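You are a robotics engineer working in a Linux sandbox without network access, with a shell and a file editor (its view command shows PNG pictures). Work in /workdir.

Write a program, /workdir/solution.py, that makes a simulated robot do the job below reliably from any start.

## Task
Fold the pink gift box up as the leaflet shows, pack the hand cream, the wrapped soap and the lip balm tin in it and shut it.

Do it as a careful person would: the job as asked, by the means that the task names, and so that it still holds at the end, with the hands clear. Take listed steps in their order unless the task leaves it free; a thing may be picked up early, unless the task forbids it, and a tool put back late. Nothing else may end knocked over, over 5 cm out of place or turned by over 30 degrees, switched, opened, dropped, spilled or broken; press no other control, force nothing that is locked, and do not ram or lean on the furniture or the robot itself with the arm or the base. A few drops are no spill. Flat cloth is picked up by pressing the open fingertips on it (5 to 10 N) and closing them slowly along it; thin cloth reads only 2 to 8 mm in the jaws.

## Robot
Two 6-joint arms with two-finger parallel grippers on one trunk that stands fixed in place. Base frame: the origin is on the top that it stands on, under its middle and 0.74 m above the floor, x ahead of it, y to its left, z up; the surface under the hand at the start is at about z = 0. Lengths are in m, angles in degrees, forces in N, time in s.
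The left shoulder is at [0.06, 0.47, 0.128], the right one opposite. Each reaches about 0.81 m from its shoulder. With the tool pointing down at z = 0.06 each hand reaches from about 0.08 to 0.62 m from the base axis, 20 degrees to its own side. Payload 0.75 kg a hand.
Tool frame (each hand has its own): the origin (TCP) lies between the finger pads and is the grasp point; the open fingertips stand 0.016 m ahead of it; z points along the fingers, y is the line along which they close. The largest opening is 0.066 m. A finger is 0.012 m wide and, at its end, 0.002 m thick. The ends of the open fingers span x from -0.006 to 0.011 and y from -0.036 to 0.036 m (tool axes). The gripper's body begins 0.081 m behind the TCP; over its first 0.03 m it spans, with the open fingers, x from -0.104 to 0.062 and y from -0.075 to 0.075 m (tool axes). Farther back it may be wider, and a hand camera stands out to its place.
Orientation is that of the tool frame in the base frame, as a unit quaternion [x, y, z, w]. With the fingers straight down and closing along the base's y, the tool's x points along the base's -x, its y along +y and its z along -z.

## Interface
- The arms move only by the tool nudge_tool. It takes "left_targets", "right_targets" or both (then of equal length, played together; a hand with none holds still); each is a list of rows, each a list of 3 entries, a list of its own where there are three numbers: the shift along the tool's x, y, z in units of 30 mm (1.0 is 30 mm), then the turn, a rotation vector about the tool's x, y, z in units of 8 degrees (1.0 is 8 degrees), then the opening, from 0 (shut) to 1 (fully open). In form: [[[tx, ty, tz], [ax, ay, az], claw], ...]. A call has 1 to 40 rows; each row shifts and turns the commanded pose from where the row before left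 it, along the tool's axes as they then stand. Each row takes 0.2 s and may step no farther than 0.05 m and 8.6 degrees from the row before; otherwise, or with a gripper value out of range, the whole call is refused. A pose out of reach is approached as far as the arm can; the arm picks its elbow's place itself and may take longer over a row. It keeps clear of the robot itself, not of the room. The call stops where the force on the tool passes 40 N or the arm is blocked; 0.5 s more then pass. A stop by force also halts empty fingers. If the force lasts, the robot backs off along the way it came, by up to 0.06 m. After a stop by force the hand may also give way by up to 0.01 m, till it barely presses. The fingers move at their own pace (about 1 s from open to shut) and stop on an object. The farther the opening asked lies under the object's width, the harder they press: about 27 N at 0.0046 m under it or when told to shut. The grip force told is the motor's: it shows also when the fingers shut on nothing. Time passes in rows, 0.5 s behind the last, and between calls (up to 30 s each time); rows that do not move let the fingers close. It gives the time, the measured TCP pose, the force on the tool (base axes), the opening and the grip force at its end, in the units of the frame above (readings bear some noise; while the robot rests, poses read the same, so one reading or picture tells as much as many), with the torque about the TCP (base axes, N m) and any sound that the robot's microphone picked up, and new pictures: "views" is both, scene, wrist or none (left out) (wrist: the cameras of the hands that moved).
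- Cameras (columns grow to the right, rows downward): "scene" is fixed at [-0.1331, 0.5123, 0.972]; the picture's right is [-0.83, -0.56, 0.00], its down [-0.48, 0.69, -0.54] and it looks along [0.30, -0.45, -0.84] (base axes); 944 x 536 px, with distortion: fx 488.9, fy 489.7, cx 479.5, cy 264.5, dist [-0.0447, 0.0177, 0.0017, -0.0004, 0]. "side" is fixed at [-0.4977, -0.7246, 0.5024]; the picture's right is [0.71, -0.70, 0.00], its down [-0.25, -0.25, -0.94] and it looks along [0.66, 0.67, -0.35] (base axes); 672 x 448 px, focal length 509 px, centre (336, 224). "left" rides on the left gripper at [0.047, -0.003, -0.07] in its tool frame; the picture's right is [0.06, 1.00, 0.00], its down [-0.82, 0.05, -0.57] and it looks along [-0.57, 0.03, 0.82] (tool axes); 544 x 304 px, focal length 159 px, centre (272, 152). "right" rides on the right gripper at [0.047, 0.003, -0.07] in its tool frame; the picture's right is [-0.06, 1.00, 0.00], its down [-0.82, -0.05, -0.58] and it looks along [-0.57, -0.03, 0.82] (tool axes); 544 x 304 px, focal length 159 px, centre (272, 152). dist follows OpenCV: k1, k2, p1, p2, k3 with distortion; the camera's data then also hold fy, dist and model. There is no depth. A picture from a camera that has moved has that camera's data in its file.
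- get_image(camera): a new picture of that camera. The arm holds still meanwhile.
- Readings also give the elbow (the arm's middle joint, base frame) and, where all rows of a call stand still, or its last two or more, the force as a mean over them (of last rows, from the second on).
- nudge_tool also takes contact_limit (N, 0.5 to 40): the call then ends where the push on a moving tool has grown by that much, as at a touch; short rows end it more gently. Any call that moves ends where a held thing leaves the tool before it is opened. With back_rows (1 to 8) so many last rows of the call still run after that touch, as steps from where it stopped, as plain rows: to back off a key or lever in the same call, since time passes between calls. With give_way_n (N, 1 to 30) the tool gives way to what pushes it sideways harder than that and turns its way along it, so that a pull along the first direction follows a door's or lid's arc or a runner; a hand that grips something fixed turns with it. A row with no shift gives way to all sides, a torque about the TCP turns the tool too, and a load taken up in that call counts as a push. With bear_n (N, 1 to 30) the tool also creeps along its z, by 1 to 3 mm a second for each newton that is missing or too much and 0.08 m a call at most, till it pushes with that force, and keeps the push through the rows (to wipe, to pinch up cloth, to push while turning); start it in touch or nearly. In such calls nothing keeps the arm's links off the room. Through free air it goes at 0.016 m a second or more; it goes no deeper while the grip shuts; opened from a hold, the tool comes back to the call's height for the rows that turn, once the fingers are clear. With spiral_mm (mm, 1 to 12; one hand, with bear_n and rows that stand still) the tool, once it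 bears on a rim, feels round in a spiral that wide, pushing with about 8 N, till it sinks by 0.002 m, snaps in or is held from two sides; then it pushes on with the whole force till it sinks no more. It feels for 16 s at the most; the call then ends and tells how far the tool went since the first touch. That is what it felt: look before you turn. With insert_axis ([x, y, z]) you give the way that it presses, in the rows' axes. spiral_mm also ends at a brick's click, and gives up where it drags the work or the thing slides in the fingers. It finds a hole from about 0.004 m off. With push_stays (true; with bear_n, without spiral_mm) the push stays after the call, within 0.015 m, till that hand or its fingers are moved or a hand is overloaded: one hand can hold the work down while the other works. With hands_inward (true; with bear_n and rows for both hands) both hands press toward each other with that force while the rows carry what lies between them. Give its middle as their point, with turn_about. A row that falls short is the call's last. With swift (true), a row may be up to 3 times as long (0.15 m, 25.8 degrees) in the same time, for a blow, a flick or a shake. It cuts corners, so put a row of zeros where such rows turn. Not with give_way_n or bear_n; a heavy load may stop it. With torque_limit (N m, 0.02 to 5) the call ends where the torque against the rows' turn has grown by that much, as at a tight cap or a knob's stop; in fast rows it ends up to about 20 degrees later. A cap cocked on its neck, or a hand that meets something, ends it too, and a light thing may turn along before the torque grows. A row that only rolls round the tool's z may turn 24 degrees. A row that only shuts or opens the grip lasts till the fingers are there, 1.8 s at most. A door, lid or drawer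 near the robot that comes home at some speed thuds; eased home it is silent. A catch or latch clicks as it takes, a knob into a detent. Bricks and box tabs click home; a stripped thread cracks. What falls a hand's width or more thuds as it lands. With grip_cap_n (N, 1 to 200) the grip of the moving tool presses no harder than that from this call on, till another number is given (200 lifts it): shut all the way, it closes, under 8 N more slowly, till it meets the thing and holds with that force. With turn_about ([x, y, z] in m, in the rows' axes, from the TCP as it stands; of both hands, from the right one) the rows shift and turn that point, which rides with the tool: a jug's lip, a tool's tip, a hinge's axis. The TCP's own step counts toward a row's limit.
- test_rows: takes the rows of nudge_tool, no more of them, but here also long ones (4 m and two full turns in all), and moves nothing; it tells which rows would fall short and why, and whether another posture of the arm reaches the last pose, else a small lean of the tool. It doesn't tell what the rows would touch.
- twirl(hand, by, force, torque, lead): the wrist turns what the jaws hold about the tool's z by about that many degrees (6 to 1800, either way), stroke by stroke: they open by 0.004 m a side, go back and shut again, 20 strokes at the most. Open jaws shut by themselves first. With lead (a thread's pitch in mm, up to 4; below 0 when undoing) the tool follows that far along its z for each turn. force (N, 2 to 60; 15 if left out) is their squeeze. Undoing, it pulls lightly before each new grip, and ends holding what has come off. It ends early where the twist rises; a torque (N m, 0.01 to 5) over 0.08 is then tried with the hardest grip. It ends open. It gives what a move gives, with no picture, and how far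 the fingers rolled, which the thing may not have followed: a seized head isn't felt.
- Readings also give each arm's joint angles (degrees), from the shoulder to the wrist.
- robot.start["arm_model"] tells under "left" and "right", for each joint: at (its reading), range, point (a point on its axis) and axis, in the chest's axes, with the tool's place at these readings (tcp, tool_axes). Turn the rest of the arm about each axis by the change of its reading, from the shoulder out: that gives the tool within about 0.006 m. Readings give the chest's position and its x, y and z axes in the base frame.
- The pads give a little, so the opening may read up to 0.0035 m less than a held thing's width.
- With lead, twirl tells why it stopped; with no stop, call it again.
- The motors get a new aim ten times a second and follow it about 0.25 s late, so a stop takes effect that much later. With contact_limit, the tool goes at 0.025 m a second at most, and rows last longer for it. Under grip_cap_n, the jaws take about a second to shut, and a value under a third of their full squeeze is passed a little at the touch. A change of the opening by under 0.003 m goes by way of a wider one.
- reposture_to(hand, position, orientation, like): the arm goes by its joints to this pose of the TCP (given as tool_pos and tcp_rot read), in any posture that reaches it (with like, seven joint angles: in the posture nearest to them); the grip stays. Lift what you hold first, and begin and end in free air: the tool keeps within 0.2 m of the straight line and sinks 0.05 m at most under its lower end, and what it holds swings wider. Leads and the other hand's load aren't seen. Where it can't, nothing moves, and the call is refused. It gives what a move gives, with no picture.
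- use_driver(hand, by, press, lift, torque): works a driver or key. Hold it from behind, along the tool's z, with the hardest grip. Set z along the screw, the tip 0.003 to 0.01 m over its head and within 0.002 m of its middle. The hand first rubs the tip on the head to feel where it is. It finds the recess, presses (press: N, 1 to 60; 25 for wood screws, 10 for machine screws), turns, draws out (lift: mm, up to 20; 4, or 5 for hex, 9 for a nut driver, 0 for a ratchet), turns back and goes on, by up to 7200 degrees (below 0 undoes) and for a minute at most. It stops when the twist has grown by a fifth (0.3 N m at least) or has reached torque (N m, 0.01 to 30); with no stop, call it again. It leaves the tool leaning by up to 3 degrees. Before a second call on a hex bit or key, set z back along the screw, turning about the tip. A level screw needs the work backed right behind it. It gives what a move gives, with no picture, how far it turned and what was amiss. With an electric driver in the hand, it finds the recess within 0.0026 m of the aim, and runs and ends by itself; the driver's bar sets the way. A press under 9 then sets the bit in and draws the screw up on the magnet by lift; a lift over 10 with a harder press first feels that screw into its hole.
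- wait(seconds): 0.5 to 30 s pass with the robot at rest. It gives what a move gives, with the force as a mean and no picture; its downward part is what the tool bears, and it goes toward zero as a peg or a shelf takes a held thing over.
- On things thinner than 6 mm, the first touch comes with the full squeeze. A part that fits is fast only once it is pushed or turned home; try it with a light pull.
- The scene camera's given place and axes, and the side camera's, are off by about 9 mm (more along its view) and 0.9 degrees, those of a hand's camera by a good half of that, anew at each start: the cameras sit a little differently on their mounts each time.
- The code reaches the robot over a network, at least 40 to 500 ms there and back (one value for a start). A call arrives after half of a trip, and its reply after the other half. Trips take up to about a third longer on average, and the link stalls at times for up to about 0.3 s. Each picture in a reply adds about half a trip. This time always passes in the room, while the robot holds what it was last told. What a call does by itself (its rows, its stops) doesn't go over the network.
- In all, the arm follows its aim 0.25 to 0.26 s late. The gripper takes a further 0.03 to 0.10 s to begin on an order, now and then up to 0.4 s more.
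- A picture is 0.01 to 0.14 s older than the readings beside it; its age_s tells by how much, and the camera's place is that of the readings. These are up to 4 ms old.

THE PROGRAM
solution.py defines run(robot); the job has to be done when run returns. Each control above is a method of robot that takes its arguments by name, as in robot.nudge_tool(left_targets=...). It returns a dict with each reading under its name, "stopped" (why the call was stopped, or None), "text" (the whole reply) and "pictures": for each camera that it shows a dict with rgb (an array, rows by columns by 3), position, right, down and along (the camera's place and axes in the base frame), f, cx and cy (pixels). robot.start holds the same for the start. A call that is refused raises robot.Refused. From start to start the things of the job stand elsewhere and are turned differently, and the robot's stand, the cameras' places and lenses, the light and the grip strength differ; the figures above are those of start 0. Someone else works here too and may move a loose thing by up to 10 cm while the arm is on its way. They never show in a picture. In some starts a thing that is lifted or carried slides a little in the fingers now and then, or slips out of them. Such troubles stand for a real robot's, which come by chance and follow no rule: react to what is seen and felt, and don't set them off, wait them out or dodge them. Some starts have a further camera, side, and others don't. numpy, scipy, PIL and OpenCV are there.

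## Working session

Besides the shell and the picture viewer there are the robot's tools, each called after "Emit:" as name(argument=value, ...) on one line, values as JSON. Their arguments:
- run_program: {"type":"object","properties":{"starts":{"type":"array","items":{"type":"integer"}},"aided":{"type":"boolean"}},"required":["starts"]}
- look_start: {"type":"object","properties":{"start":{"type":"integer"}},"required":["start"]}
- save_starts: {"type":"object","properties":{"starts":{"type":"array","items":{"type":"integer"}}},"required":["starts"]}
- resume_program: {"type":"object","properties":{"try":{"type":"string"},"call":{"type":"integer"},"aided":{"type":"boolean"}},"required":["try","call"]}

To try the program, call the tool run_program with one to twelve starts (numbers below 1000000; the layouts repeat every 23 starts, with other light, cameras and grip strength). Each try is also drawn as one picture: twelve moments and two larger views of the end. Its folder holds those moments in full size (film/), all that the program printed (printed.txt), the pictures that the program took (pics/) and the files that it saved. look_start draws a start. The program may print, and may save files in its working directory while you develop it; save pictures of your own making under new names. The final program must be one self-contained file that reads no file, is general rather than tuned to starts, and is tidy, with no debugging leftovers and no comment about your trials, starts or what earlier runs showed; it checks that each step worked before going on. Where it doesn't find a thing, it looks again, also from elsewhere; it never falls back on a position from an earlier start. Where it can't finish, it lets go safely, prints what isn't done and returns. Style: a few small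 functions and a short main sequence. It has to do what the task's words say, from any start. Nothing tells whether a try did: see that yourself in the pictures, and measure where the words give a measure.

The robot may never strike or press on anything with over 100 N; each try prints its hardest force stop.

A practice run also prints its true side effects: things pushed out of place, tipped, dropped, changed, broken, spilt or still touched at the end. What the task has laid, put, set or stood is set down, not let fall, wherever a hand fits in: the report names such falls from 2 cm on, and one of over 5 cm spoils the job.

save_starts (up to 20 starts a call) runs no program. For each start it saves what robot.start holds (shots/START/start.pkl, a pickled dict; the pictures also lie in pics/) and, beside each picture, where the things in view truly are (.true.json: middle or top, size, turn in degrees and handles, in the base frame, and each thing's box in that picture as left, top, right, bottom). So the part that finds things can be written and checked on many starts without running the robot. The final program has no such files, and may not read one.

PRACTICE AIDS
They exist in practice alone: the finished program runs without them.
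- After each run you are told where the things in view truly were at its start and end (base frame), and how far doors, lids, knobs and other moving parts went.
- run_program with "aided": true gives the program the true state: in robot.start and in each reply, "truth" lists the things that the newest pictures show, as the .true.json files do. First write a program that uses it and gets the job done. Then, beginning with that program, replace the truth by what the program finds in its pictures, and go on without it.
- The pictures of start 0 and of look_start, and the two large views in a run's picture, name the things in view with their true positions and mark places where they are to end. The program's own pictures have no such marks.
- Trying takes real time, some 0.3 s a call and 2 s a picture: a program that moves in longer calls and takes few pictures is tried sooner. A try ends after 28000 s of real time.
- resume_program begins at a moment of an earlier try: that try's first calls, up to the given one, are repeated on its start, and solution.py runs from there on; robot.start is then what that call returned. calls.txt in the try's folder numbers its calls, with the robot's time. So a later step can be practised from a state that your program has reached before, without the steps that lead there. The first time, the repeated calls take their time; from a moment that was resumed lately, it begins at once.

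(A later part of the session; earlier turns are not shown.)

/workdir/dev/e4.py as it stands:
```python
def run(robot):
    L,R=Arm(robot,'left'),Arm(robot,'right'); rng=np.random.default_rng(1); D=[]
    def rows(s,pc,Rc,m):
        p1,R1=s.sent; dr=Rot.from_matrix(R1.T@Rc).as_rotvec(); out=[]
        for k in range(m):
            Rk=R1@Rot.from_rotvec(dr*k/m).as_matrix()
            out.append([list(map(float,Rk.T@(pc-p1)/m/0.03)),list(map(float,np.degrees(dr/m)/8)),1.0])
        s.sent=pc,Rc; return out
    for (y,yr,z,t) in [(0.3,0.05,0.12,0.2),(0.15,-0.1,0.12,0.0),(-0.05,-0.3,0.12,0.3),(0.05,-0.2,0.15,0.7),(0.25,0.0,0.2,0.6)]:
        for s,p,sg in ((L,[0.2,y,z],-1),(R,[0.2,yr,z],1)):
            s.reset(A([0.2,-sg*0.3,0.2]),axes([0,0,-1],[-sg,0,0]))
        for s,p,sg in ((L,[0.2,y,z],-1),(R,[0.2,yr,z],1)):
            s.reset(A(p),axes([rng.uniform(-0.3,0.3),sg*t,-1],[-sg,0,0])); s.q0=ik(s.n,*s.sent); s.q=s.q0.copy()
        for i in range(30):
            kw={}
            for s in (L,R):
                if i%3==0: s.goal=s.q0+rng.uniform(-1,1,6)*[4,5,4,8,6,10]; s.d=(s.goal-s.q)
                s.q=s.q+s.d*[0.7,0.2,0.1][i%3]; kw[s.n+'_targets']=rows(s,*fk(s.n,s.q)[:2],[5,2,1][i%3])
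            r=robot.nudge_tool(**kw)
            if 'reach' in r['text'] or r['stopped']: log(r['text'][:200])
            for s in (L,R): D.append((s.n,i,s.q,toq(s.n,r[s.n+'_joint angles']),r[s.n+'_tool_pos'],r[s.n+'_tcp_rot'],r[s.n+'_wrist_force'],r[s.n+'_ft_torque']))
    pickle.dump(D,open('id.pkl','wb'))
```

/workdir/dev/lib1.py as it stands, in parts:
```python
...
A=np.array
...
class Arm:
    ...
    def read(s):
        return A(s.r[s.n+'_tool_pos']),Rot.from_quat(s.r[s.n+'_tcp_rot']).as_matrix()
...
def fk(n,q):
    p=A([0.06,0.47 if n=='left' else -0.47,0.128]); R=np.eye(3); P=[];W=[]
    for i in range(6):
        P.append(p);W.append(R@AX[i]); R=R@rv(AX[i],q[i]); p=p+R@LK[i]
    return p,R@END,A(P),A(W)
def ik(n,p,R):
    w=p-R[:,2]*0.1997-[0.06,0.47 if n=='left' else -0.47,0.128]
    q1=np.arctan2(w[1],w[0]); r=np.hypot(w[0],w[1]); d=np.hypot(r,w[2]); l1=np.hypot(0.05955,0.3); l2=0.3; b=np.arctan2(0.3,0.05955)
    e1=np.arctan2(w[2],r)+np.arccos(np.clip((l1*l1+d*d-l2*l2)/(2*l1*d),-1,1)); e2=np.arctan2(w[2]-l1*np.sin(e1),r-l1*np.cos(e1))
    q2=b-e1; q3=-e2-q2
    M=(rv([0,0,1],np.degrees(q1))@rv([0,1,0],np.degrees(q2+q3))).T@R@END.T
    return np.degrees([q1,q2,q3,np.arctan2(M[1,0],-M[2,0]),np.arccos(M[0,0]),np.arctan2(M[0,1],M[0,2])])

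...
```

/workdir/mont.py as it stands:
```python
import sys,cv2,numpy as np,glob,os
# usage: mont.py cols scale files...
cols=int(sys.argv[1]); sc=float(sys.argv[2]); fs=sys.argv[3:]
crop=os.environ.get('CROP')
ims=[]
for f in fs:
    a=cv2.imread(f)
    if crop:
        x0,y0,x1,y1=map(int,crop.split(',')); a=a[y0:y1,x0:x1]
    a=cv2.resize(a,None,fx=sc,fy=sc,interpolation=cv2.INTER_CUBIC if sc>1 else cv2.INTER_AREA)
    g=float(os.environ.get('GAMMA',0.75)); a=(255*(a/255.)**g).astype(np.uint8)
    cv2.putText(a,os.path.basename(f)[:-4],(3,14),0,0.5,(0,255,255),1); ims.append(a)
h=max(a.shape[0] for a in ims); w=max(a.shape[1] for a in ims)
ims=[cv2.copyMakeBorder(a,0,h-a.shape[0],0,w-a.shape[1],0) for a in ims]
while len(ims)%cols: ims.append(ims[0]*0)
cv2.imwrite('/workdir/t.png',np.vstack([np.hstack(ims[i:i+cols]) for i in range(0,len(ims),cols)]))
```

Emit:
run_program(starts=[5,8,3], aided=true)

```text
start 5: the program ran to its end; ended at 220 s after 170 calls; force stops 0; side effects: none; picture: runs/021_start5/film.png
truly, at the start (base frame, m): pink gift box middle [0.166, -0.078, 0.002], turned -175.0 degrees; hand cream middle [0.233, 0.257, 0.019], turned -99.0 degrees; pink gift box inside top [0.166, -0.079, 0.003], turned -175.0 degrees; wrapped soap middle [0.16, 0.268, 0.019], turned -99.0 degrees; lip balm tin middle [0.085, 0.28, 0.019], turned -99.0 degrees; pink gift box left front ear middle [0.264, 0.043, 0.002], turned to -0.0 degrees (shut 90.0, open 0.0); pink gift box left side middle [0.273, -0.069, 0.002], turned to -0.0 degrees (shut 90.0, open 0.0); gift box leaflet middle [0.501, 0.029, 0.133], turned -83.0 degrees; pink gift box front wall middle [0.157, 0.034, 0.002], turned to -0.0 degrees (shut 90.0, open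 0.0); pink gift box wall top middle [0.155, 0.063, 0.002], turned to -0.0 degrees (shut 90.0, open 0.0); pink gift box inner wall middle [0.153, 0.091, 0.002], turned to -0.0 degrees (shut 90.0, open 0.0); pink gift box left back ear middle [0.282, -0.181, 0.002], turned to 0.0 degrees (shut 90.0, open 0.0); pink gift box back wall middle [0.175, -0.19, 0.002], turned to -0.0 degrees (shut 90.0, open 0.0); pink gift box right front ear middle [0.05, 0.026, 0.002], turned to -0.0 degrees (shut 90.0, open 0.0); pink gift box right side middle [0.059, -0.086, 0.002], turned to -0.0 degrees (shut 90.0, open 0.0); gift goods board middle [0.158, 0.268, 0.005], turned -99.0 degrees
truly, at the end (base frame, m): pink gift box middle [0.166, -0.078, 0.002], turned -175.0 degrees; hand cream middle [0.233, 0.257, 0.019], turned -99.0 degrees; pink gift box inside top [0.166, -0.079, 0.003], turned -175.0 degrees; wrapped soap middle [0.16, 0.268, 0.019], turned -99.0 degrees; lip balm tin middle [0.085, 0.28, 0.019], turned -99.0 degrees; gift goods board middle [0.158, 0.268, 0.005], turned -99.0 degrees; pink gift box left side middle [0.273, -0.069, 0.002], turned to -0.0 degrees (shut 90.0, open 0.0); pink gift box front wall middle [0.157, 0.034, 0.002], turned to -0.0 degrees (shut 90.0, open 0.0); pink gift box left front ear middle [0.264, 0.043, 0.002], turned to -0.0 degrees (shut 90.0, open 0.0); pink gift box wall top middle [0.155, 0.063, 0.002], turned to -0.0 degrees (shut 90.0, open 0.0); pink gift box inner wall middle [0.153, 0.091, 0.002], turned to -0.0 degrees (shut 90.0, open 0.0); pink gift box back wall middle [0.175, -0.19, 0.002], turned to -0.0 degrees (shut 90.0, open 0.0); pink gift box left back ear middle [0.282, -0.181, 0.002], turned to 0.0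 degrees (shut 90.0, open 0.0); pink gift box right side middle [0.059, -0.086, 0.002], turned to -0.0 degrees (shut 90.0, open 0.0); pink gift box right front ear middle [0.05, 0.026, 0.002], turned to -0.0 degrees (shut 90.0, open 0.0); pink gift box right back ear middle [0.068, -0.198, 0.002], turned to 0.0 degrees (shut 90.0, open 0.0)
truly, parts that move: pink gift box left front ear turns from 90 (shut) to 0 (open) degrees: -0 at the start, -0 to -0 on the way, -0 at the end; pink gift box left side turns from 90 (shut) to 0 (open) degrees: -0 at the start, -0 to -0 on the way, -0 at the end; pink gift box front wall turns from 90 (shut) to 0 (open) degrees: -0 at the start, -0 to -0 on the way, -0 at the end; pink gift box wall top turns from 90 (shut) to 0 (open) degrees: -0 at the start, -0 to -0 on the way, -0 at the end; pink gift box inner wall turns from 90 (shut) to 0 (open) degrees: -0 at the start, -0 to -0 on the way, -0 at the end; pink gift box left back ear turns from 90 (shut) to 0 (open) degrees: 0 at the start, 0 to 0 on the way, 0 at the end; pink gift box back wall turns from 90 (shut) to 0 (open) degrees: -0 at the start, -0 to -0 on the way, -0 at the end; pink gift box right front ear turns from 90 (shut) to 0 (open) degrees: -0 at the start, -0 to -0 on the way, -0 at the end

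start 8: the program ran to its end; ended at 253 s after 170 calls; force stops 0; side effects: none; picture: runs/021_start8/film.png
truly, at the start (base frame, m): pink gift box middle [0.159, -0.063, 0.002], turned -169.0 degrees; hand cream middle [0.231, 0.315, 0.019], turned -74.0 degrees; pink gift box inside top [0.159, -0.064, 0.003], turned -169.0 degrees; wrapped soap middle [0.161, 0.295, 0.019], turned -74.0 degrees; lip balm tin middle [0.088, 0.274, 0.019], turned -74.0 degrees; pink gift box lid flap middle [0.22, -0.379, 0.002], turned to 0.0 degrees (shut 90.0, open 0.0); pink gift box left lid wing middle [0.296, -0.263, 0.002], turned to 0.0 degrees (shut 90.0, open 0.0); pink gift box lid middle [0.2, -0.278, 0.002], turned to 0.0 degrees (shut 90.0, open 0.0); gift goods board middle [0.159, 0.294, 0.005], turned -74.0 degrees; pink gift box right lid wing middle [0.106, -0.3, 0.002], turned to 0.0 degrees (shut 90.0, open 0.0); pink gift box left back ear middle [0.285, -0.152, 0.002], turned to 0.0 degrees (shut 90.0, open 0.0); pink gift box left front ear middle [0.243, 0.068, 0.002], turned to -0.0 degrees (shut 90.0, open 0.0); pink gift box back wall middle [0.18, -0.173, 0.002], turned to -0.0 degrees (shut 90.0, open 0.0); pink gift box inner wall middle [0.127, 0.104, 0.002], turned to -0.0 degrees (shut 90.0, open 0.0); gift box leaflet middle [0.505, 0.035, 0.133], turned -94.0 degrees; pink gift box wall top middle [0.133, 0.076, 0.002], turned to -0.0 degrees (shut 90.0, open 0.0)
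truly, at the end (base frame, m): pink gift box middle [0.159, -0.063, 0.002], turned -169.0 degrees; hand cream middle [0.231, 0.315, 0.019], turned -74.0 degrees; pink gift box inside top [0.159, -0.064, 0.003], turned -169.0 degrees; wrapped soap middle [0.161, 0.295, 0.019], turned -74.0 degrees; lip balm tin middle [0.088, 0.274, 0.019], turned -74.0 degrees; gift goods board middle [0.159, 0.294, 0.005], turned -74.0 degrees; pink gift box lid middle [0.2, -0.278, 0.002], turned to 0.0 degrees (shut 90.0, open 0.0); pink gift box left lid wing middle [0.296, -0.263, 0.002], turned to 0.0 degrees (shut 90.0, open 0.0); pink gift box lid flap middle [0.22, -0.379, 0.002], turned to 0.0 degrees (shut 90.0, open 0.0); pink gift box inner wall middle [0.127, 0.104, 0.002], turned to -0.0 degrees (shut 90.0, open 0.0); pink gift box wall top middle [0.133, 0.076, 0.002], turned to -0.0 degrees (shut 90.0, open 0.0); pink gift box right lid wing middle [0.106, -0.3, 0.002], turned to 0.0 degrees (shut 90.0, open 0.0); pink gift box left front ear middle [0.243, 0.068, 0.002], turned to -0.0 degrees (shut 90.0, open 0.0); pink gift box back wall middle [0.18, -0.173, 0.002], turned to -0.0 degrees (shut 90.0, open 0.0); pink gift box front wall middle [0.138, 0.048, 0.002], turned to -0.0 degrees (shut 90.0, open 0.0); pink gift box left back ear middle [0.285, -0.152, 0.002], turned to 0.0 degrees (shut 90.0, open 0.0)
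truly, parts that move: pink gift box lid flap turns from 90 (shut) to 0 (open) degrees: 0 at the start, 0 to 0 on the way, 0 at the end; pink gift box left lid wing turns from 90 (shut) to 0 (open) degrees: 0 at the start, 0 to 0 on the way, 0 at the end; pink gift box lid turns from 90 (shut) to 0 (open) degrees: 0 at the start, 0 to 0 on the way, 0 at the end; pink gift box right lid wing turns from 90 (shut) to 0 (open) degrees: 0 at the start, 0 to 0 on the way, 0 at the end; pink gift box left back ear turns from 90 (shut) to 0 (open) degrees: 0 at the start, 0 to 0 on the way, 0 at the end; pink gift box left front ear turns from 90 (shut) to 0 (open) degrees: -0 at the start, -0 to -0 on the way, -0 at the end; pink gift box back wall turns from 90 (shut) to 0 (open) degrees: -0 at the start, -0 to -0 on the way, -0 at the end; pink gift box inner wall turns from 90 (shut) to 0 (open) degrees: -0 at the start, -0 to -0 on the way, -0 at the end

start 3: the program ran to its end; ended at 254 s after 170 calls; force stops 0; side effects: none; picture: runs/021_start3/film.png
truly, at the start (base frame, m): pink gift box middle [0.22, -0.022, 0.002], turned 173.0 degrees; hand cream middle [0.258, 0.283, 0.019], turned -84.0 degrees; pink gift box inside top [0.22, -0.023, 0.003], turned 173.0 degrees; wrapped soap middle [0.185, 0.275, 0.019], turned -84.0 degrees; lip balm tin middle [0.11, 0.268, 0.019], turned -84.0 degrees; pink gift box left lid wing middle [0.288, -0.255, 0.002], turned to 0.0 degrees (shut 90.0, open 0.0); pink gift box lid flap middle [0.18, -0.341, 0.002], turned to 0.0 degrees (shut 90.0, open 0.0); gift goods board middle [0.183, 0.275, 0.005], turned -84.0 degrees; pink gift box lid middle [0.192, -0.239, 0.002], turned to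 0.0 degrees (shut 90.0, open 0.0); pink gift box left back ear middle [0.312, -0.146, 0.002], turned to 0.0 degrees (shut 90.0, open 0.0); pink gift box inner wall middle [0.241, 0.147, 0.002], turned to -0.0 degrees (shut 90.0, open 0.0); pink gift box right lid wing middle [0.096, -0.231, 0.002], turned to 0.0 degrees (shut 90.0, open 0.0); pink gift box back wall middle [0.206, -0.133, 0.002], turned to -0.0 degrees (shut 90.0, open 0.0)
truly, at the end (base frame, m): pink gift box middle [0.22, -0.022, 0.002], turned 173.0 degrees; hand cream middle [0.258, 0.283, 0.019], turned -84.0 degrees; pink gift box inside top [0.22, -0.023, 0.003], turned 173.0 degrees; wrapped soap middle [0.185, 0.275, 0.019], turned -84.0 degrees; lip balm tin middle [0.11, 0.268, 0.019], turned -84.0 degrees; gift goods board middle [0.183, 0.275, 0.005], turned -84.0 degrees; pink gift box inner wall middle [0.241, 0.147, 0.002], turned to -0.0 degrees (shut 90.0, open 0.0); pink gift box left side middle [0.326, -0.035, 0.002], turned to -0.0 degrees (shut 90.0, open 0.0); pink gift box wall top middle [0.237, 0.118, 0.002], turned to -0.0 degrees (shut 90.0, open 0.0); pink gift box front wall middle [0.234, 0.09, 0.002], turned to -0.0 degrees (shut 90.0, open 0.0); pink gift box back wall middle [0.206, -0.133, 0.002], turned to -0.0 degrees (shut 90.0, open 0.0); pink gift box right side middle [0.113, -0.008, 0.002], turned to -0.0 degrees (shut 90.0, open 0.0); pink gift box right front ear middle [0.128, 0.103, 0.002], turned to -0.0 degrees (shut 90.0, open 0.0); pink gift box left front ear middle [0.34, 0.077, 0.002], turned to -0.0 degrees (shut 90.0, open 0.0); pink gift box left back ear middle [0.312, -0.146, 0.002], turned to 0.0 degrees (shut 90.0, open 0.0); pink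 gift box right back ear middle [0.1, -0.119, 0.002], turned to 0.0 degrees (shut 90.0, open 0.0)
truly, parts that move: pink gift box left lid wing turns from 90 (shut) to 0 (open) degrees: 0 at the start, 0 to 0 on the way, 0 at the end; pink gift box lid flap turns from 90 (shut) to 0 (open) degrees: 0 at the start, 0 to 0 on the way, 0 at the end; pink gift box lid turns from 90 (shut) to 0 (open) degrees: 0 at the start, 0 to 0 on the way, 0 at the end; pink gift box left back ear turns from 90 (shut) to 0 (open) degrees: 0 at the start, 0 to 0 on the way, 0 at the end; pink gift box inner wall turns from 90 (shut) to 0 (open) degrees: -0 at the start, -0 to -0 on the way, -0 at the end; pink gift box right lid wing turns from 90 (shut) to 0 (open) degrees: 0 at the start, 0 to 0 on the way, 0 at the end; pink gift box back wall turns from 90 (shut) to 0 (open) degrees: -0 at the start, -0 to -0 on the way, -0 at the end; pink gift box wall top turns from 90 (shut) to 0 (open) degrees: -0 at the start, -0 to -0 on the way, -0 at the end
```

```bash
cd /workdir && cat runs/021*/log.txt 2>/dev/null | head -3; cat > dev/an3.py <<'EOF'
import sys,glob
exec(open('dev/lib1.py').read())
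np.set_printoptions(precision=3)
for f in sorted(glob.glob('runs/021*/id.pkl')):
  D=pickle.load(open(f,'rb'))
  for n in ('left','right'):
    d=[x for x in D if x[0]==n]; qc=A([x[2] for x in d]); qj=A([x[3] for x in d]); I=A([x[1] for x in d])
    q=A([ik(n,A(x[4]),Rot.from_quat(x[5]).as_matrix()) for x in d]); q=(q+qj)/2
    tau=[];G=[]
    for x,qq in zip(d,q):
        p,R,P,W=fk(n,qq); J=np.cross(W,p-P); tau.append(J@A(x[6])+W@A(x[7]))
        pts=[(2,P[2],0.8),(4,P[4],1.5),(6,p,0.5)]
        G.append([sum(m*9.81*np.cross(W[j],c-P[j])[2] for k,c,m in pts if k>j) for j in range(6)])
    tau=A(tau); G=A(G); e=qc-q; dq=np.diff(q,axis=0,prepend=q[:1]); print(f,n)
    for j in range(6):
        ok=I>0
        X=np.c_[tau[:,j],G[:,j],np.ones(len(q))][ok]; c=np.linalg.lstsq(X,e[ok,j],rcond=None)[0]; s1=np.std(X@c-e[ok,j])
        ok=(I>0)&(abs(dq[:,j])>0.15)&(I%3>0); sg=np.sign(dq[:,j])
        X=np.c_[sg,sg*abs(G[:,j]),G[:,j],np.ones(len(q))][ok]; c2=np.linalg.lstsq(X,e[ok,j],rcond=None)[0]
        print(j,'e~tau,G,1',c,'%.2f'%s1,'| e~s,s|G|,G,1',c2,'%.2f'%np.std(X@c2-e[ok,j]),'G %.1f..%.1f'%(G[:,j].min(),G[:,j].max()))
EOF
python3 dev/an3.py
```

```text
time: 22.9
left_tool_pos: [0.215, 0.3128, 0.1095]
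left_tcp_rot: [0.687, 0.726, -0.016, 0.04]
runs/021_start3/id.pkl left
0 e~tau,G,1 [-0.031  0.     0.117] 0.30 | e~s,s|G|,G,1 [0.159 0.    0.    0.191] 0.29 G 0.0..0.0
1 e~tau,G,1 [-1.127 -0.614 -6.821] 1.74 | e~s,s|G|,G,1 [ 0.719  0.049 -0.511 -6.347] 1.52 G -11.9..-3.4
2 e~tau,G,1 [-0.415  1.218  6.963] 0.66 | e~s,s|G|,G,1 [0.249 0.018 1.073 6.112] 0.67 G -6.1..-5.0
3 e~tau,G,1 [-0.436  0.311 -0.17 ] 0.40 | e~s,s|G|,G,1 [ 0.204 -0.058  0.27  -0.173] 0.35 G -0.6..0.2
4 e~tau,G,1 [-0.109  1.08   0.018] 0.28 | e~s,s|G|,G,1 [ 0.083  0.634  0.565 -0.031] 0.25 G -0.3..0.1
5 e~tau,G,1 [-1.187 -0.     0.197] 0.51 | e~s,s|G|,G,1 [ 0.188  0.    -0.     0.186] 0.46 G -0.0..0.0
runs/021_start3/id.pkl right
0 e~tau,G,1 [0.054 0.    0.085] 0.31 | e~s,s|G|,G,1 [0.071 0.    0.    0.067] 0.29 G 0.0..0.0
1 e~tau,G,1 [-1.028  0.113 -0.065] 0.85 | e~s,s|G|,G,1 [0.609 0.043 0.172 0.249] 0.49 G -11.8..-2.9
2 e~tau,G,1 [-0.42   0.544  2.672] 0.23 | e~s,s|G|,G,1 [ 0.742 -0.075  0.495  2.377] 0.22 G -6.4..-5.3
3 e~tau,G,1 [ 0.096  1.872 -0.226] 0.34 | e~s,s|G|,G,1 [ 0.171 -0.031  1.639 -0.206] 0.27 G -0.3..0.5
4 e~tau,G,1 [0.057 1.168 0.189] 0.33 | e~s,s|G|,G,1 [ 0.206 -0.177  0.876  0.135] 0.27 G -0.6..0.2
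5 e~tau,G,1 [1.416 0.    0.26 ] 0.69 | e~s,s|G|,G,1 [ 0.253  0.    -0.     0.282] 0.66 G -0.0..0.0
runs/021_start5/id.pkl left
0 e~tau,G,1 [-1.139  0.    -0.379] 1.26 | e~s,s|G|,G,1 [ 0.299  0.     0.    -0.449] 1.32 G 0.0..0.0
1 e~tau,G,1 [-1.285 -0.314 -3.93 ] 2.25 | e~s,s|G|,G,1 [ 1.058  0.004 -0.302 -4.155] 1.96 G -11.9..-3.2
2 e~tau,G,1 [-0.527 -0.23  -1.176] 0.82 | e~s,s|G|,G,1 [-1.056  0.27  -0.433 -2.28 ] 0.77 G -6.1..-5.0
3 e~tau,G,1 [-1.29  -1.958 -0.335] 0.77 | e~s,s|G|,G,1 [ 0.222 -0.676 -1.782 -0.272] 0.82 G -0.6..0.2
4 e~tau,G,1 [-0.647 -0.244  0.283] 0.94 | e~s,s|G|,G,1 [ 0.507 -0.755 -0.763  0.203] 0.96 G -0.3..0.1
5 e~tau,G,1 [1.323 0.    0.232] 0.49 | e~s,s|G|,G,1 [ 0.247 -0.     0.     0.237] 0.42 G -0.0..0.0
runs/021_start5/id.pkl right
0 e~tau,G,1 [6.553 0.    5.804] 11.30 | e~s,s|G|,G,1 [0.239 0.    0.    5.714] 11.65 G 0.0..0.0
1 e~tau,G,1 [-5.334  3.426 30.495] 19.75 | e~s,s|G|,G,1 [ 1.707 -0.072  3.132 27.242] 19.06 G -9.4..-2.9
2 e~tau,G,1 [  1.17   -4.895 -38.341] 19.72 | e~s,s|G|,G,1 [  2.08   -0.435  -5.58  -44.774] 21.06 G -6.4..-5.3
3 e~tau,G,1 [-1.423 23.448 -7.594] 4.57 | e~s,s|G|,G,1 [-1.454  2.347 25.801 -8.212] 4.41 G -0.1..0.5
4 e~tau,G,1 [  1.044 -13.014  -6.349] 7.62 | e~s,s|G|,G,1 [  0.788  -1.059 -15.909  -7.018] 7.73 G -0.5..0.2
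5 e~tau,G,1 [-66.055   0.      5.324] 14.48 | e~s,s|G|,G,1 [ 1.168  0.    -0.     6.163] 14.98 G -0.0..0.0
runs/021_start8/id.pkl left
0 e~tau,G,1 [-0.247  0.     0.094] 0.34 | e~s,s|G|,G,1 [0.185 0.    0.    0.095] 0.30 G 0.0..0.0
1 e~tau,G,1 [-1.309 -0.677 -7.384] 1.89 | e~s,s|G|,G,1 [ 0.535  0.049 -0.588 -6.947] 1.77 G -11.9..-3.5
2 e~tau,G,1 [-0.331  1.583  9.025] 0.79 | e~s,s|G|,G,1 [-0.203  0.083  1.273  7.295] 0.81 G -6.0..-5.0
3 e~tau,G,1 [-0.479 -0.407 -0.355] 0.55 | e~s,s|G|,G,1 [ 0.306 -0.253 -0.466 -0.372] 0.52 G -0.6..0.2
4 e~tau,G,1 [-0.074  0.867 -0.053] 0.31 | e~s,s|G|,G,1 [ 0.185 -0.137  0.844 -0.106] 0.22 G -0.3..0.1
5 e~tau,G,1 [-3.44   0.     1.085] 1.48 | e~s,s|G|,G,1 [ 0.181 -0.    -0.     1.014] 1.42 G -0.0..0.0
runs/021_start8/id.pkl right
0 e~tau,G,1 [-2.2    0.     3.759] 7.30 | e~s,s|G|,G,1 [-0.777  0.     0.     3.987] 7.49 G 0.0..0.0
1 e~tau,G,1 [-2.407  1.694 16.246] 11.67 | e~s,s|G|,G,1 [ 5.029 -0.355  1.663 15.536] 11.28 G -11.8..-2.9
2 e~tau,G,1 [ 0.501 17.434 94.542] 9.94 | e~s,s|G|,G,1 [ 10.79   -2.029  19.733 106.109] 10.82 G -6.2..-5.3
3 e~tau,G,1 [ 0.38  -2.725  2.47 ] 4.51 | e~s,s|G|,G,1 [-1.027  4.44  -4.001  2.615] 4.44 G -0.3..0.5
4 e~tau,G,1 [  0.627 -37.514 -10.244] 13.10 | e~s,s|G|,G,1 [ -0.089  14.171 -39.335  -9.85 ] 12.95 G -0.3..0.2
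5 e~tau,G,1 [13.215  0.     3.148] 5.62 | e~s,s|G|,G,1 [-0.081 -0.    -0.     3.105] 5.57 G -0.0..0.0
```

```bash
cd /workdir && for s in 5 8 3; do grep time runs/021_start$s/log.txt | tr '\n' ' '; echo; done; cat > /tmp/a.py <<'EOF'
exec(open('dev/lib1.py').read())
for st in (5,3):
  D=pickle.load(open('runs/021_start%d/id.pkl'%st,'rb'))
  for n in ('left','right'):
    d=[x for x in D if x[0]==n]
    for k in range(0,150,15): print(st,n,k,d[k][2],d[k][2]-d[k][3])
EOF
python3 /tmp/a.py
```

```text
time: 20.4 time: 198.9 time: 219.9 
time: 23.0 
time: 22.9 
5 left 0 [-45.3 -25.3  47.8  -9.9  64.6  49.1] [-0.  -2.8 -0.4 -0.1  0.1 -0.3]
5 left 15 [-42.1 -26.1  50.  -10.   58.3  49.8] [ 0.2 -6.8  1.4 -1.1  0.1  1.2]
5 left 30 [-70.8  -0.8  19.2   4.7  64.3  13.8] [-0.1 -0.9 -0.6 -0.1 -0.5 -0.1]
5 left 45 [-72.9  -1.6  23.9   5.3  67.3  17.8] [-0.3 -1.8 -0.2 -0.2  0.6  0. ]
5 left 60 [-71.3  26.1 -17.5 -12.4  68.3  18.5] [-0.2 -2.7  0.  -0.   0.1 -0.4]
5 left 75 [-67.2  29.9 -17.3 -17.9  64.9  23.9] [ 0.2 -2.9 -0.1 -0.4  0.3  0.2]
5 left 90 [-61.    3.8  18.6 -33.4  44.1  50.2] [-0.1 -0.1 -0.8 -0.3 -0.4  0.2]
5 left 105 [-59.3   1.2  18.9 -38.4  47.1  56.1] [-0.5 -2.4 -0.6 -0.1 -0.5 -0.1]
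5 left 120 [-37.2 -27.3  37.4 -29.5  71.4  69.1] [-0.4  0.  -0.8  0.   0.2  0.1]
5 left 135 [-35.3 -27.2  38.2 -24.6  68.1  66.1] [-3.3  0.3  1.3  1.9  2.6  0.8]
5 right 0 [ 79.8  25.1 -16.6 -13.3  65.   -0.9] [ 30.7  50.2 -44.4 -15.4 -22.5  36.2]
5 right 15 [ 82.1  32.8 -19.1 -14.1  68.9  -8.9] [ 24.3  58.3 -57.5 -12.2 -15.3  31.1]
5 right 30 [ 66.1  11.6   9.4   7.5  76.4 -20.5] [-0.  -0.1  0.1  0.   0.2  0.4]
5 right 45 [ 70.   11.3   6.6   7.1  69.  -22.5] [-0.2 -0.1 -0.7  0.5 -0.2 -0.2]
5 right 60 [ 33.8 -24.2  46.1  18.6  61.9 -70.8] [-0.3 -0.1 -0.5  0.3 -0.4 -0.8]
5 right 75 [ 34.3 -27.1  47.6  24.9  66.9 -63.3] [ 0.2 -1.4 -0.5  0.5  0.1  0. ]
5 right 90 [ 47.1 -23.9  43.5  39.4  48.9 -58. ] [ 0.2 -0.6 -0.8  0.2  0.2  0.7]
5 right 105 [ 47.5 -22.4  47.2  30.9  43.1 -64.8] [ 0.4 -0.9  0.2  0.1 -0.6  0.4]
5 right 120 [ 71.7   4.4   3.7  14.   51.2 -31.8] [ 0.3 -2.4  0.1 -0.  -0.4  0. ]
5 right 135 [ 69.3   5.2   1.    7.2  47.3 -33.6] [  0.3  -0.4   1.6  -3.4  -6.8 -10.3]
3 left 0 [-45.3 -25.3  47.8  -9.9  64.6  49.1] [ 0.1 -2.9 -0.3 -0.1 -0.2 -0.2]
3 left 15 [-42.1 -26.1  50.  -10.   58.3  49.8] [ 0.5 -7.2  2.4 -1.3 -0.1  1.7]
3 left 30 [-70.8  -0.8  19.2   4.7  64.3  13.8] [-0.  -1.1 -1.  -0.2 -0.2 -0.1]
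3 left 45 [-72.9  -1.6  23.9   5.3  67.3  17.8] [-0.1 -1.7 -0.  -0.4  0.3  0. ]
3 left 60 [-71.3  26.1 -17.5 -12.4  68.3  18.5] [-0.2 -2.9  0.5  0.1 -0.3 -0.4]
3 left 75 [-67.2  29.9 -17.3 -17.9  64.9  23.9] [ 0.1 -3.   0.4 -0.4 -0.2  0.4]
3 left 90 [-61.    3.8  18.6 -33.4  44.1  50.2] [-0.1  0.  -0.8 -0.2 -0.6  0. ]
3 left 105 [-59.3   1.2  18.9 -38.4  47.1  56.1] [-0.3 -2.2 -0.9 -0.1 -0.1  0.1]
3 left 120 [-37.2 -27.3  37.4 -29.5  71.4  69.1] [ 0.3 -2.9 -0.5 -0.5  0.1  0.8]
3 left 135 [-35.3 -27.2  38.2 -24.6  68.1  66.1] [ 0.7 -3.4 -0.5 -0.6 -0.3  0.5]
3 right 0 [ 79.8  25.1 -16.6 -13.3  65.   -0.9] [ 0.1 -2.7 -0.3 -0.1 -0.1  0.5]
3 right 15 [ 82.1  32.8 -19.1 -14.1  68.9  -8.9] [ 0.6 -1.1 -1.5 -0.8  1.1  2.1]
3 right 30 [ 66.1  11.6   9.4   7.5  76.4 -20.5] [-0.1 -0.1  0.   0.4  0.1  0.1]
3 right 45 [ 70.   11.3   6.6   7.1  69.  -22.5] [-0.2  0.  -1.   0.5 -0.  -0.4]
3 right 60 [ 33.8 -24.2  46.1  18.6  61.9 -70.8] [-0.1 -0.  -0.7  0.1 -0.2 -0.2]
3 right 75 [ 34.3 -27.1  47.6  24.9  66.9 -63.3] [-0.2 -1.  -0.7  0.6  0.4 -0.3]
3 right 90 [ 47.1 -23.9  43.5  39.4  48.9 -58. ] [ 0.2 -0.4 -0.8  0.5  0.1  0.3]
3 right 105 [ 47.5 -22.4  47.2  30.9  43.1 -64.8] [ 0.1 -1.   0.   0.1 -0.1 -0.3]
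3 right 120 [ 71.7   4.4   3.7  14.   51.2 -31.8] [ 0.4 -1.4 -0.6  0.2 -0.7  0.2]
3 right 135 [ 69.3   5.2   1.    7.2  47.3 -33.6] [-0.1 -1.8 -0.8  0.3 -0.9  0.1]
```

```bash
cd /workdir && sed -e "s/log(r\['text'\]\[:200\])/log(i,r['stopped'],[l for l in r['text'].split(chr(10)) if 'reach' in l or 'stop' in l])/" -e "s/for (y,yr,z,t) in .*:/for (y,yr,z,t) in [(0.3,0.05,0.12,0.2)]:/" -e "s/range(30)/range(12)/" -e "s/; s.q0=ik/; log(s.r['stopped'],s.r['text'][:150],s.r['text'][-300:]); s.q0=ik/" dev/e4.py > dev/e5.py; cat dev/lib1.py dev/e5.py > solution.py
```

```text
(no output)
```

Emit:
run_program(starts=[5], aided=true)

```text
start 5: the program ran to its end; ended at 23 s after 16 calls; force stops 0; side effects: none; picture: runs/022_start5/film.png
truly, at the start (base frame, m): pink gift box middle [0.166, -0.078, 0.002], turned -175.0 degrees; hand cream middle [0.233, 0.257, 0.019], turned -99.0 degrees; pink gift box inside top [0.166, -0.079, 0.003], turned -175.0 degrees; wrapped soap middle [0.16, 0.268, 0.019], turned -99.0 degrees; lip balm tin middle [0.085, 0.28, 0.019], turned -99.0 degrees; pink gift box left front ear middle [0.264, 0.043, 0.002], turned to -0.0 degrees (shut 90.0, open 0.0); pink gift box left side middle [0.273, -0.069, 0.002], turned to -0.0 degrees (shut 90.0, open 0.0); gift box leaflet middle [0.501, 0.029, 0.133], turned -83.0 degrees; pink gift box front wall middle [0.157, 0.034, 0.002], turned to -0.0 degrees (shut 90.0, open 0.0); pink gift box wall top middle [0.155, 0.063, 0.002], turned to -0.0 degrees (shut 90.0, open 0.0); pink gift box inner wall middle [0.153, 0.091, 0.002], turned to -0.0 degrees (shut 90.0, open 0.0); pink gift box left back ear middle [0.282, -0.181, 0.002], turned to 0.0 degrees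 (shut 90.0, open 0.0); pink gift box back wall middle [0.175, -0.19, 0.002], turned to -0.0 degrees (shut 90.0, open 0.0); pink gift box right front ear middle [0.05, 0.026, 0.002], turned to -0.0 degrees (shut 90.0, open 0.0); pink gift box right side middle [0.059, -0.086, 0.002], turned to -0.0 degrees (shut 90.0, open 0.0); gift goods board middle [0.158, 0.268, 0.005], turned -99.0 degrees
truly, at the end (base frame, m): pink gift box middle [0.166, -0.078, 0.002], turned -175.0 degrees; hand cream middle [0.233, 0.257, 0.019], turned -99.0 degrees; pink gift box inside top [0.166, -0.079, 0.003], turned -175.0 degrees; wrapped soap middle [0.16, 0.268, 0.019], turned -99.0 degrees; lip balm tin middle [0.085, 0.28, 0.019], turned -99.0 degrees; gift goods board middle [0.158, 0.268, 0.005], turned -99.0 degrees; pink gift box lid middle [0.183, -0.296, 0.002], turned to 0.0 degrees (shut 90.0, open 0.0); pink gift box right lid wing middle [0.087, -0.307, 0.002], turned to 0.0 degrees (shut 90.0, open 0.0); pink gift box back wall middle [0.175, -0.19, 0.002], turned to -0.0 degrees (shut 90.0, open 0.0); pink gift box lid flap middle [0.192, -0.398, 0.002], turned to 0.0 degrees (shut 90.0, open 0.0); pink gift box left lid wing middle [0.28, -0.292, 0.002], turned to 0.0 degrees (shut 90.0, open 0.0); pink gift box right back ear middle [0.068, -0.198, 0.002], turned to 0.0 degrees (shut 90.0, open 0.0); pink gift box left back ear middle [0.282, -0.181, 0.002], turned to 0.0 degrees (shut 90.0, open 0.0); pink gift box inner wall middle [0.153, 0.091, 0.002], turned to -0.0 degrees (shut 90.0, open 0.0); pink gift box wall top middle [0.155, 0.063, 0.002], turned to -0.0 degrees (shut 90.0, open 0.0); pink gift box right side middle [0.059, -0.086, 0.002], turned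 to -0.0 degrees (shut 90.0, open 0.0)
truly, parts that move: pink gift box left front ear turns from 90 (shut) to 0 (open) degrees: -0 at the start, -0 to -0 on the way, -0 at the end; pink gift box left side turns from 90 (shut) to 0 (open) degrees: -0 at the start, -0 to -0 on the way, -0 at the end; pink gift box front wall turns from 90 (shut) to 0 (open) degrees: -0 at the start, -0 to -0 on the way, -0 at the end; pink gift box wall top turns from 90 (shut) to 0 (open) degrees: -0 at the start, -0 to -0 on the way, -0 at the end; pink gift box inner wall turns from 90 (shut) to 0 (open) degrees: -0 at the start, -0 to -0 on the way, -0 at the end; pink gift box left back ear turns from 90 (shut) to 0 (open) degrees: 0 at the start, 0 to 0 on the way, 0 at the end; pink gift box back wall turns from 90 (shut) to 0 (open) degrees: -0 at the start, -0 to -0 on the way, -0 at the end; pink gift box right front ear turns from 90 (shut) to 0 (open) degrees: -0 at the start, -0 to -0 on the way, -0 at the end
```

```bash
cd /workdir && cat $(ls -d runs/*|tail -1)/log.txt | cut -c1-500
```

```text
None time: 6.2
left_tool_pos: [0.1988, 0.3003, 0.1081]
left_tcp_rot: [0.707, 0.703, -0.066, 0.04]
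left_wrist_force: [5.0, -5.3, -1.1]
left_ft_torque: [0.07 .0, 120.8, -0.1, 85.7, -39.5]
right_elbow: [0.0132, -0.5306, 0.4241]
the left upper arm leant on something, up to 25 N
chest position: [-0.0001, 0.0, 0.1279]
chest axes: [[1.0, 0.0, -0.0002], [0.0, 1.0, 0.0002], [0.0002, -0.0002, 1.0]]
hardest press of base, trunk or arm so far: 44 N
stops so far: 1
stopped (left hand): the arm was blocked (upper arm on something outside); the commanded pose is now the measured one time: 7.2
left_tool_pos: [0.1986, 0.3014, 0.1072]
left_tcp_rot: [0.709, 0.701, -0.069, 0.041]
left_wrist_force: [2.9, -2.9, -2.0]
left_ft_torque: [-0. 46 N
chest position: [-0.0001, 0.0001, 0.1279]
chest axes: [[1.0, 0.0001, 0.0], [-0.0001, 1.0, 0.0], [0.0, 0.0, 1.0]]
hardest press of base, trunk or arm so far: 45 N
stops so far: 2
stopped (left hand): the arm was blocked (upper arm on something outside); the commanded pose is now the measured one
9 stopped in row 5 (left hand): the arm was blocked (upper arm on something outside); the commanded pose is now the measured one ['stops so far: 3', 'stopped in row 5 (left hand): the arm was blocked (upper arm on something outside); the commanded pose is now the measured one']
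```

View /workdir/runs/022_start5/film.png

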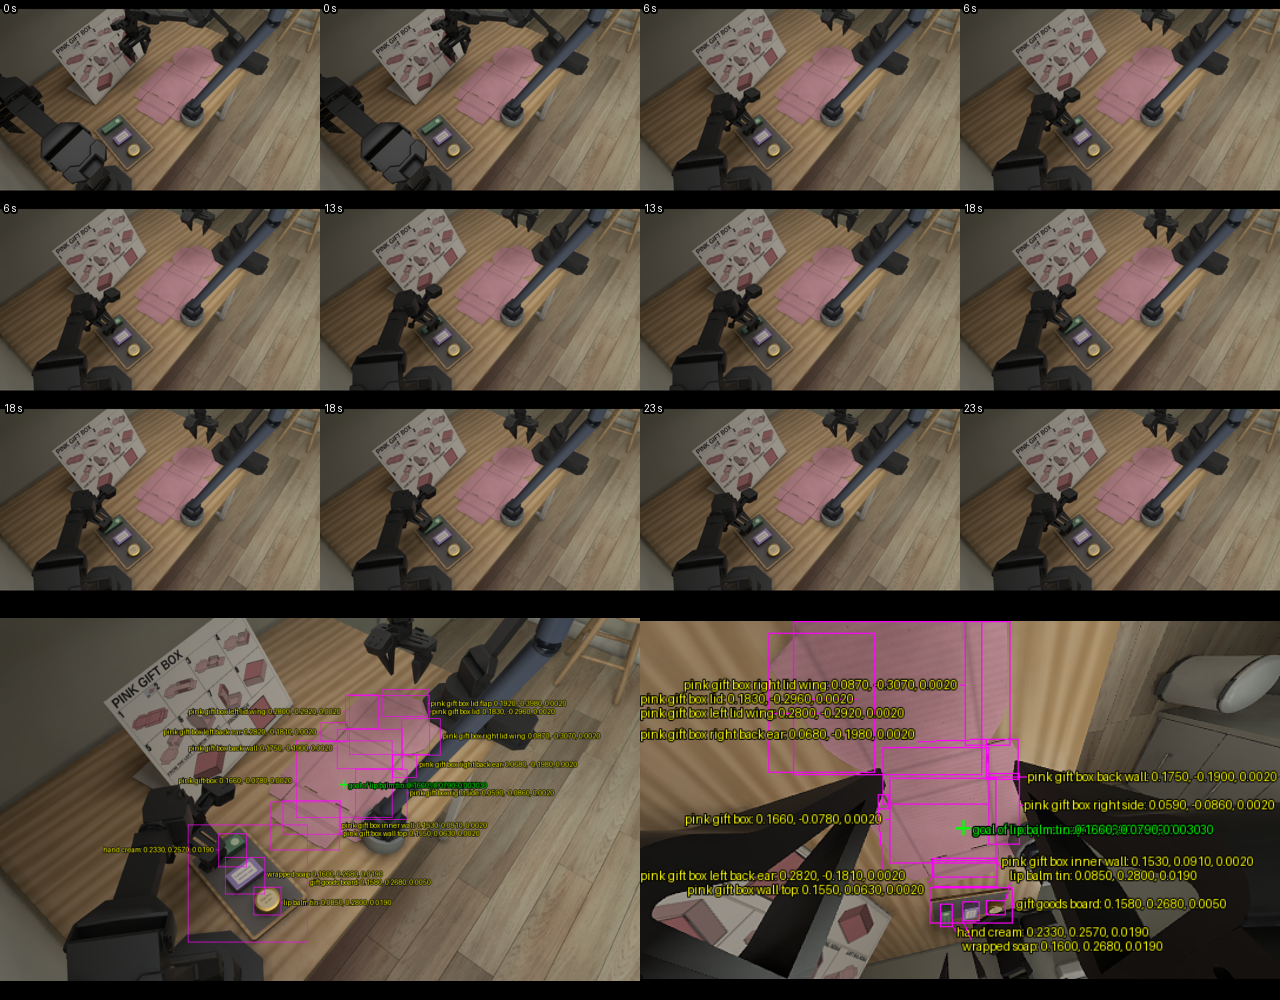

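```bash
cd /workdir && python3 mont.py 3 1 shots/{5,8,3,0,11,13}/pics/000_side.png; python3 -c "
import pickle,numpy as np
for i in range(23):
    s=pickle.load(open(f'shots/{i}/start.pkl','rb')); print(i,np.round(s['pictures']['scene']['position'],2),np.round(s['pictures']['side']['position'],2),np.round(s['left_tool_pos'],2),np.round(s['right_tool_pos'],2))
"
```

```text
0 [-0.13  0.51  0.97] [-0.5  -0.72  0.5 ] [0.4  0.44 0.24] [ 0.4  -0.47  0.2 ]
1 [-0.45 -0.55  0.76] [ 0.42 -0.89  0.49] [0.36 0.38 0.26] [ 0.4  -0.47  0.2 ]
2 [-0.62 -0.79  0.94] [ 0.27 -0.9   0.55] [0.28 0.31 0.31] [ 0.4  -0.47  0.2 ]
3 [-0.39  0.44  0.83] [ 0.13 -0.95  0.33] [0.34 0.46 0.27] [ 0.4  -0.47  0.2 ]
4 [-0.36  0.4   0.87] [-0.51 -1.05  0.63] [0.33 0.43 0.27] [ 0.4  -0.47  0.2 ]
5 [-0.24  0.5   0.9 ] [ 0.29 -0.89  0.33] [0.32 0.48 0.25] [0.29 0.01 0.21]
6 [-0.66 -0.5   1.06] [ 0.5  -0.82  0.35] [0.39 0.44 0.28] [0.29 0.01 0.21]
7 [-0.24 -0.54  0.83] [-0.94 -1.13  0.82] [0.32 0.32 0.29] [ 0.29 -0.    0.21]
8 [-0.21  0.39  0.93] [ 0.11 -0.91  0.55] [0.28 0.31 0.34] [ 0.4  -0.47  0.2 ]
9 [ 0.61 -0.97  0.84] [-0.21  0.2   1.05] [0.31 0.49 0.26] [0.29 0.01 0.21]
10 [-0.28  0.43  0.86] [ 0.22 -0.96  0.38] [0.26 0.32 0.33] [ 0.4  -0.47  0.2 ]
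11 [0.53 0.51 0.88] [0.74 0.75 0.34] [0.4  0.47 0.2 ] [ 0.27 -0.37  0.32]
12 [ 0.67 -0.46  0.83] [0.14 1.24 0.61] [0.4  0.47 0.25] [ 0.36 -0.45  0.25]
13 [-0.53  0.54  0.65] [ 0.02 -0.96  0.4 ] [0.3  0.43 0.27] [ 0.4  -0.47  0.21]
14 [-0.29 -0.65  0.79] [ 0.19 -1.33  0.4 ] [0.36 0.44 0.23] [ 0.4  -0.47  0.2 ]
15 [-0.43 -0.66  0.69] [ 0.36 -1.23  0.65] [0.32 0.44 0.34] [ 0.4  -0.47  0.2 ]
16 [-0.55  0.57  1.14] [ 0.16 -0.96  0.38] [0.38 0.43 0.24] [ 0.4  -0.47  0.2 ]
17 [-0.2  -0.63  0.76] [-0.36 -1.47  0.81] [0.3  0.36 0.26] [0.29 0.01 0.21]
18 [0.93 1.49 1.52] [0.77 0.65 0.36] [ 0.29 -0.01  0.21] [ 0.3  -0.45  0.25]
19 [-0.4   0.43  0.81] [-0.1  -0.86  0.52] [0.38 0.41 0.27] [ 0.29 -0.    0.21]
20 [-0.44  0.49  0.69] [ 0.02 -0.92  0.47] [0.33 0.36 0.32] [0.29 0.01 0.21]
21 [-0.61  0.57  1.01] [ 0.12 -0.94  0.44] [0.34 0.37 0.27] [ 0.4  -0.47  0.21]
22 [-0.31 -0.63  0.65] [-0.47  0.47  0.52] [0.3  0.34 0.25] [0.29 0.01 0.21]
```

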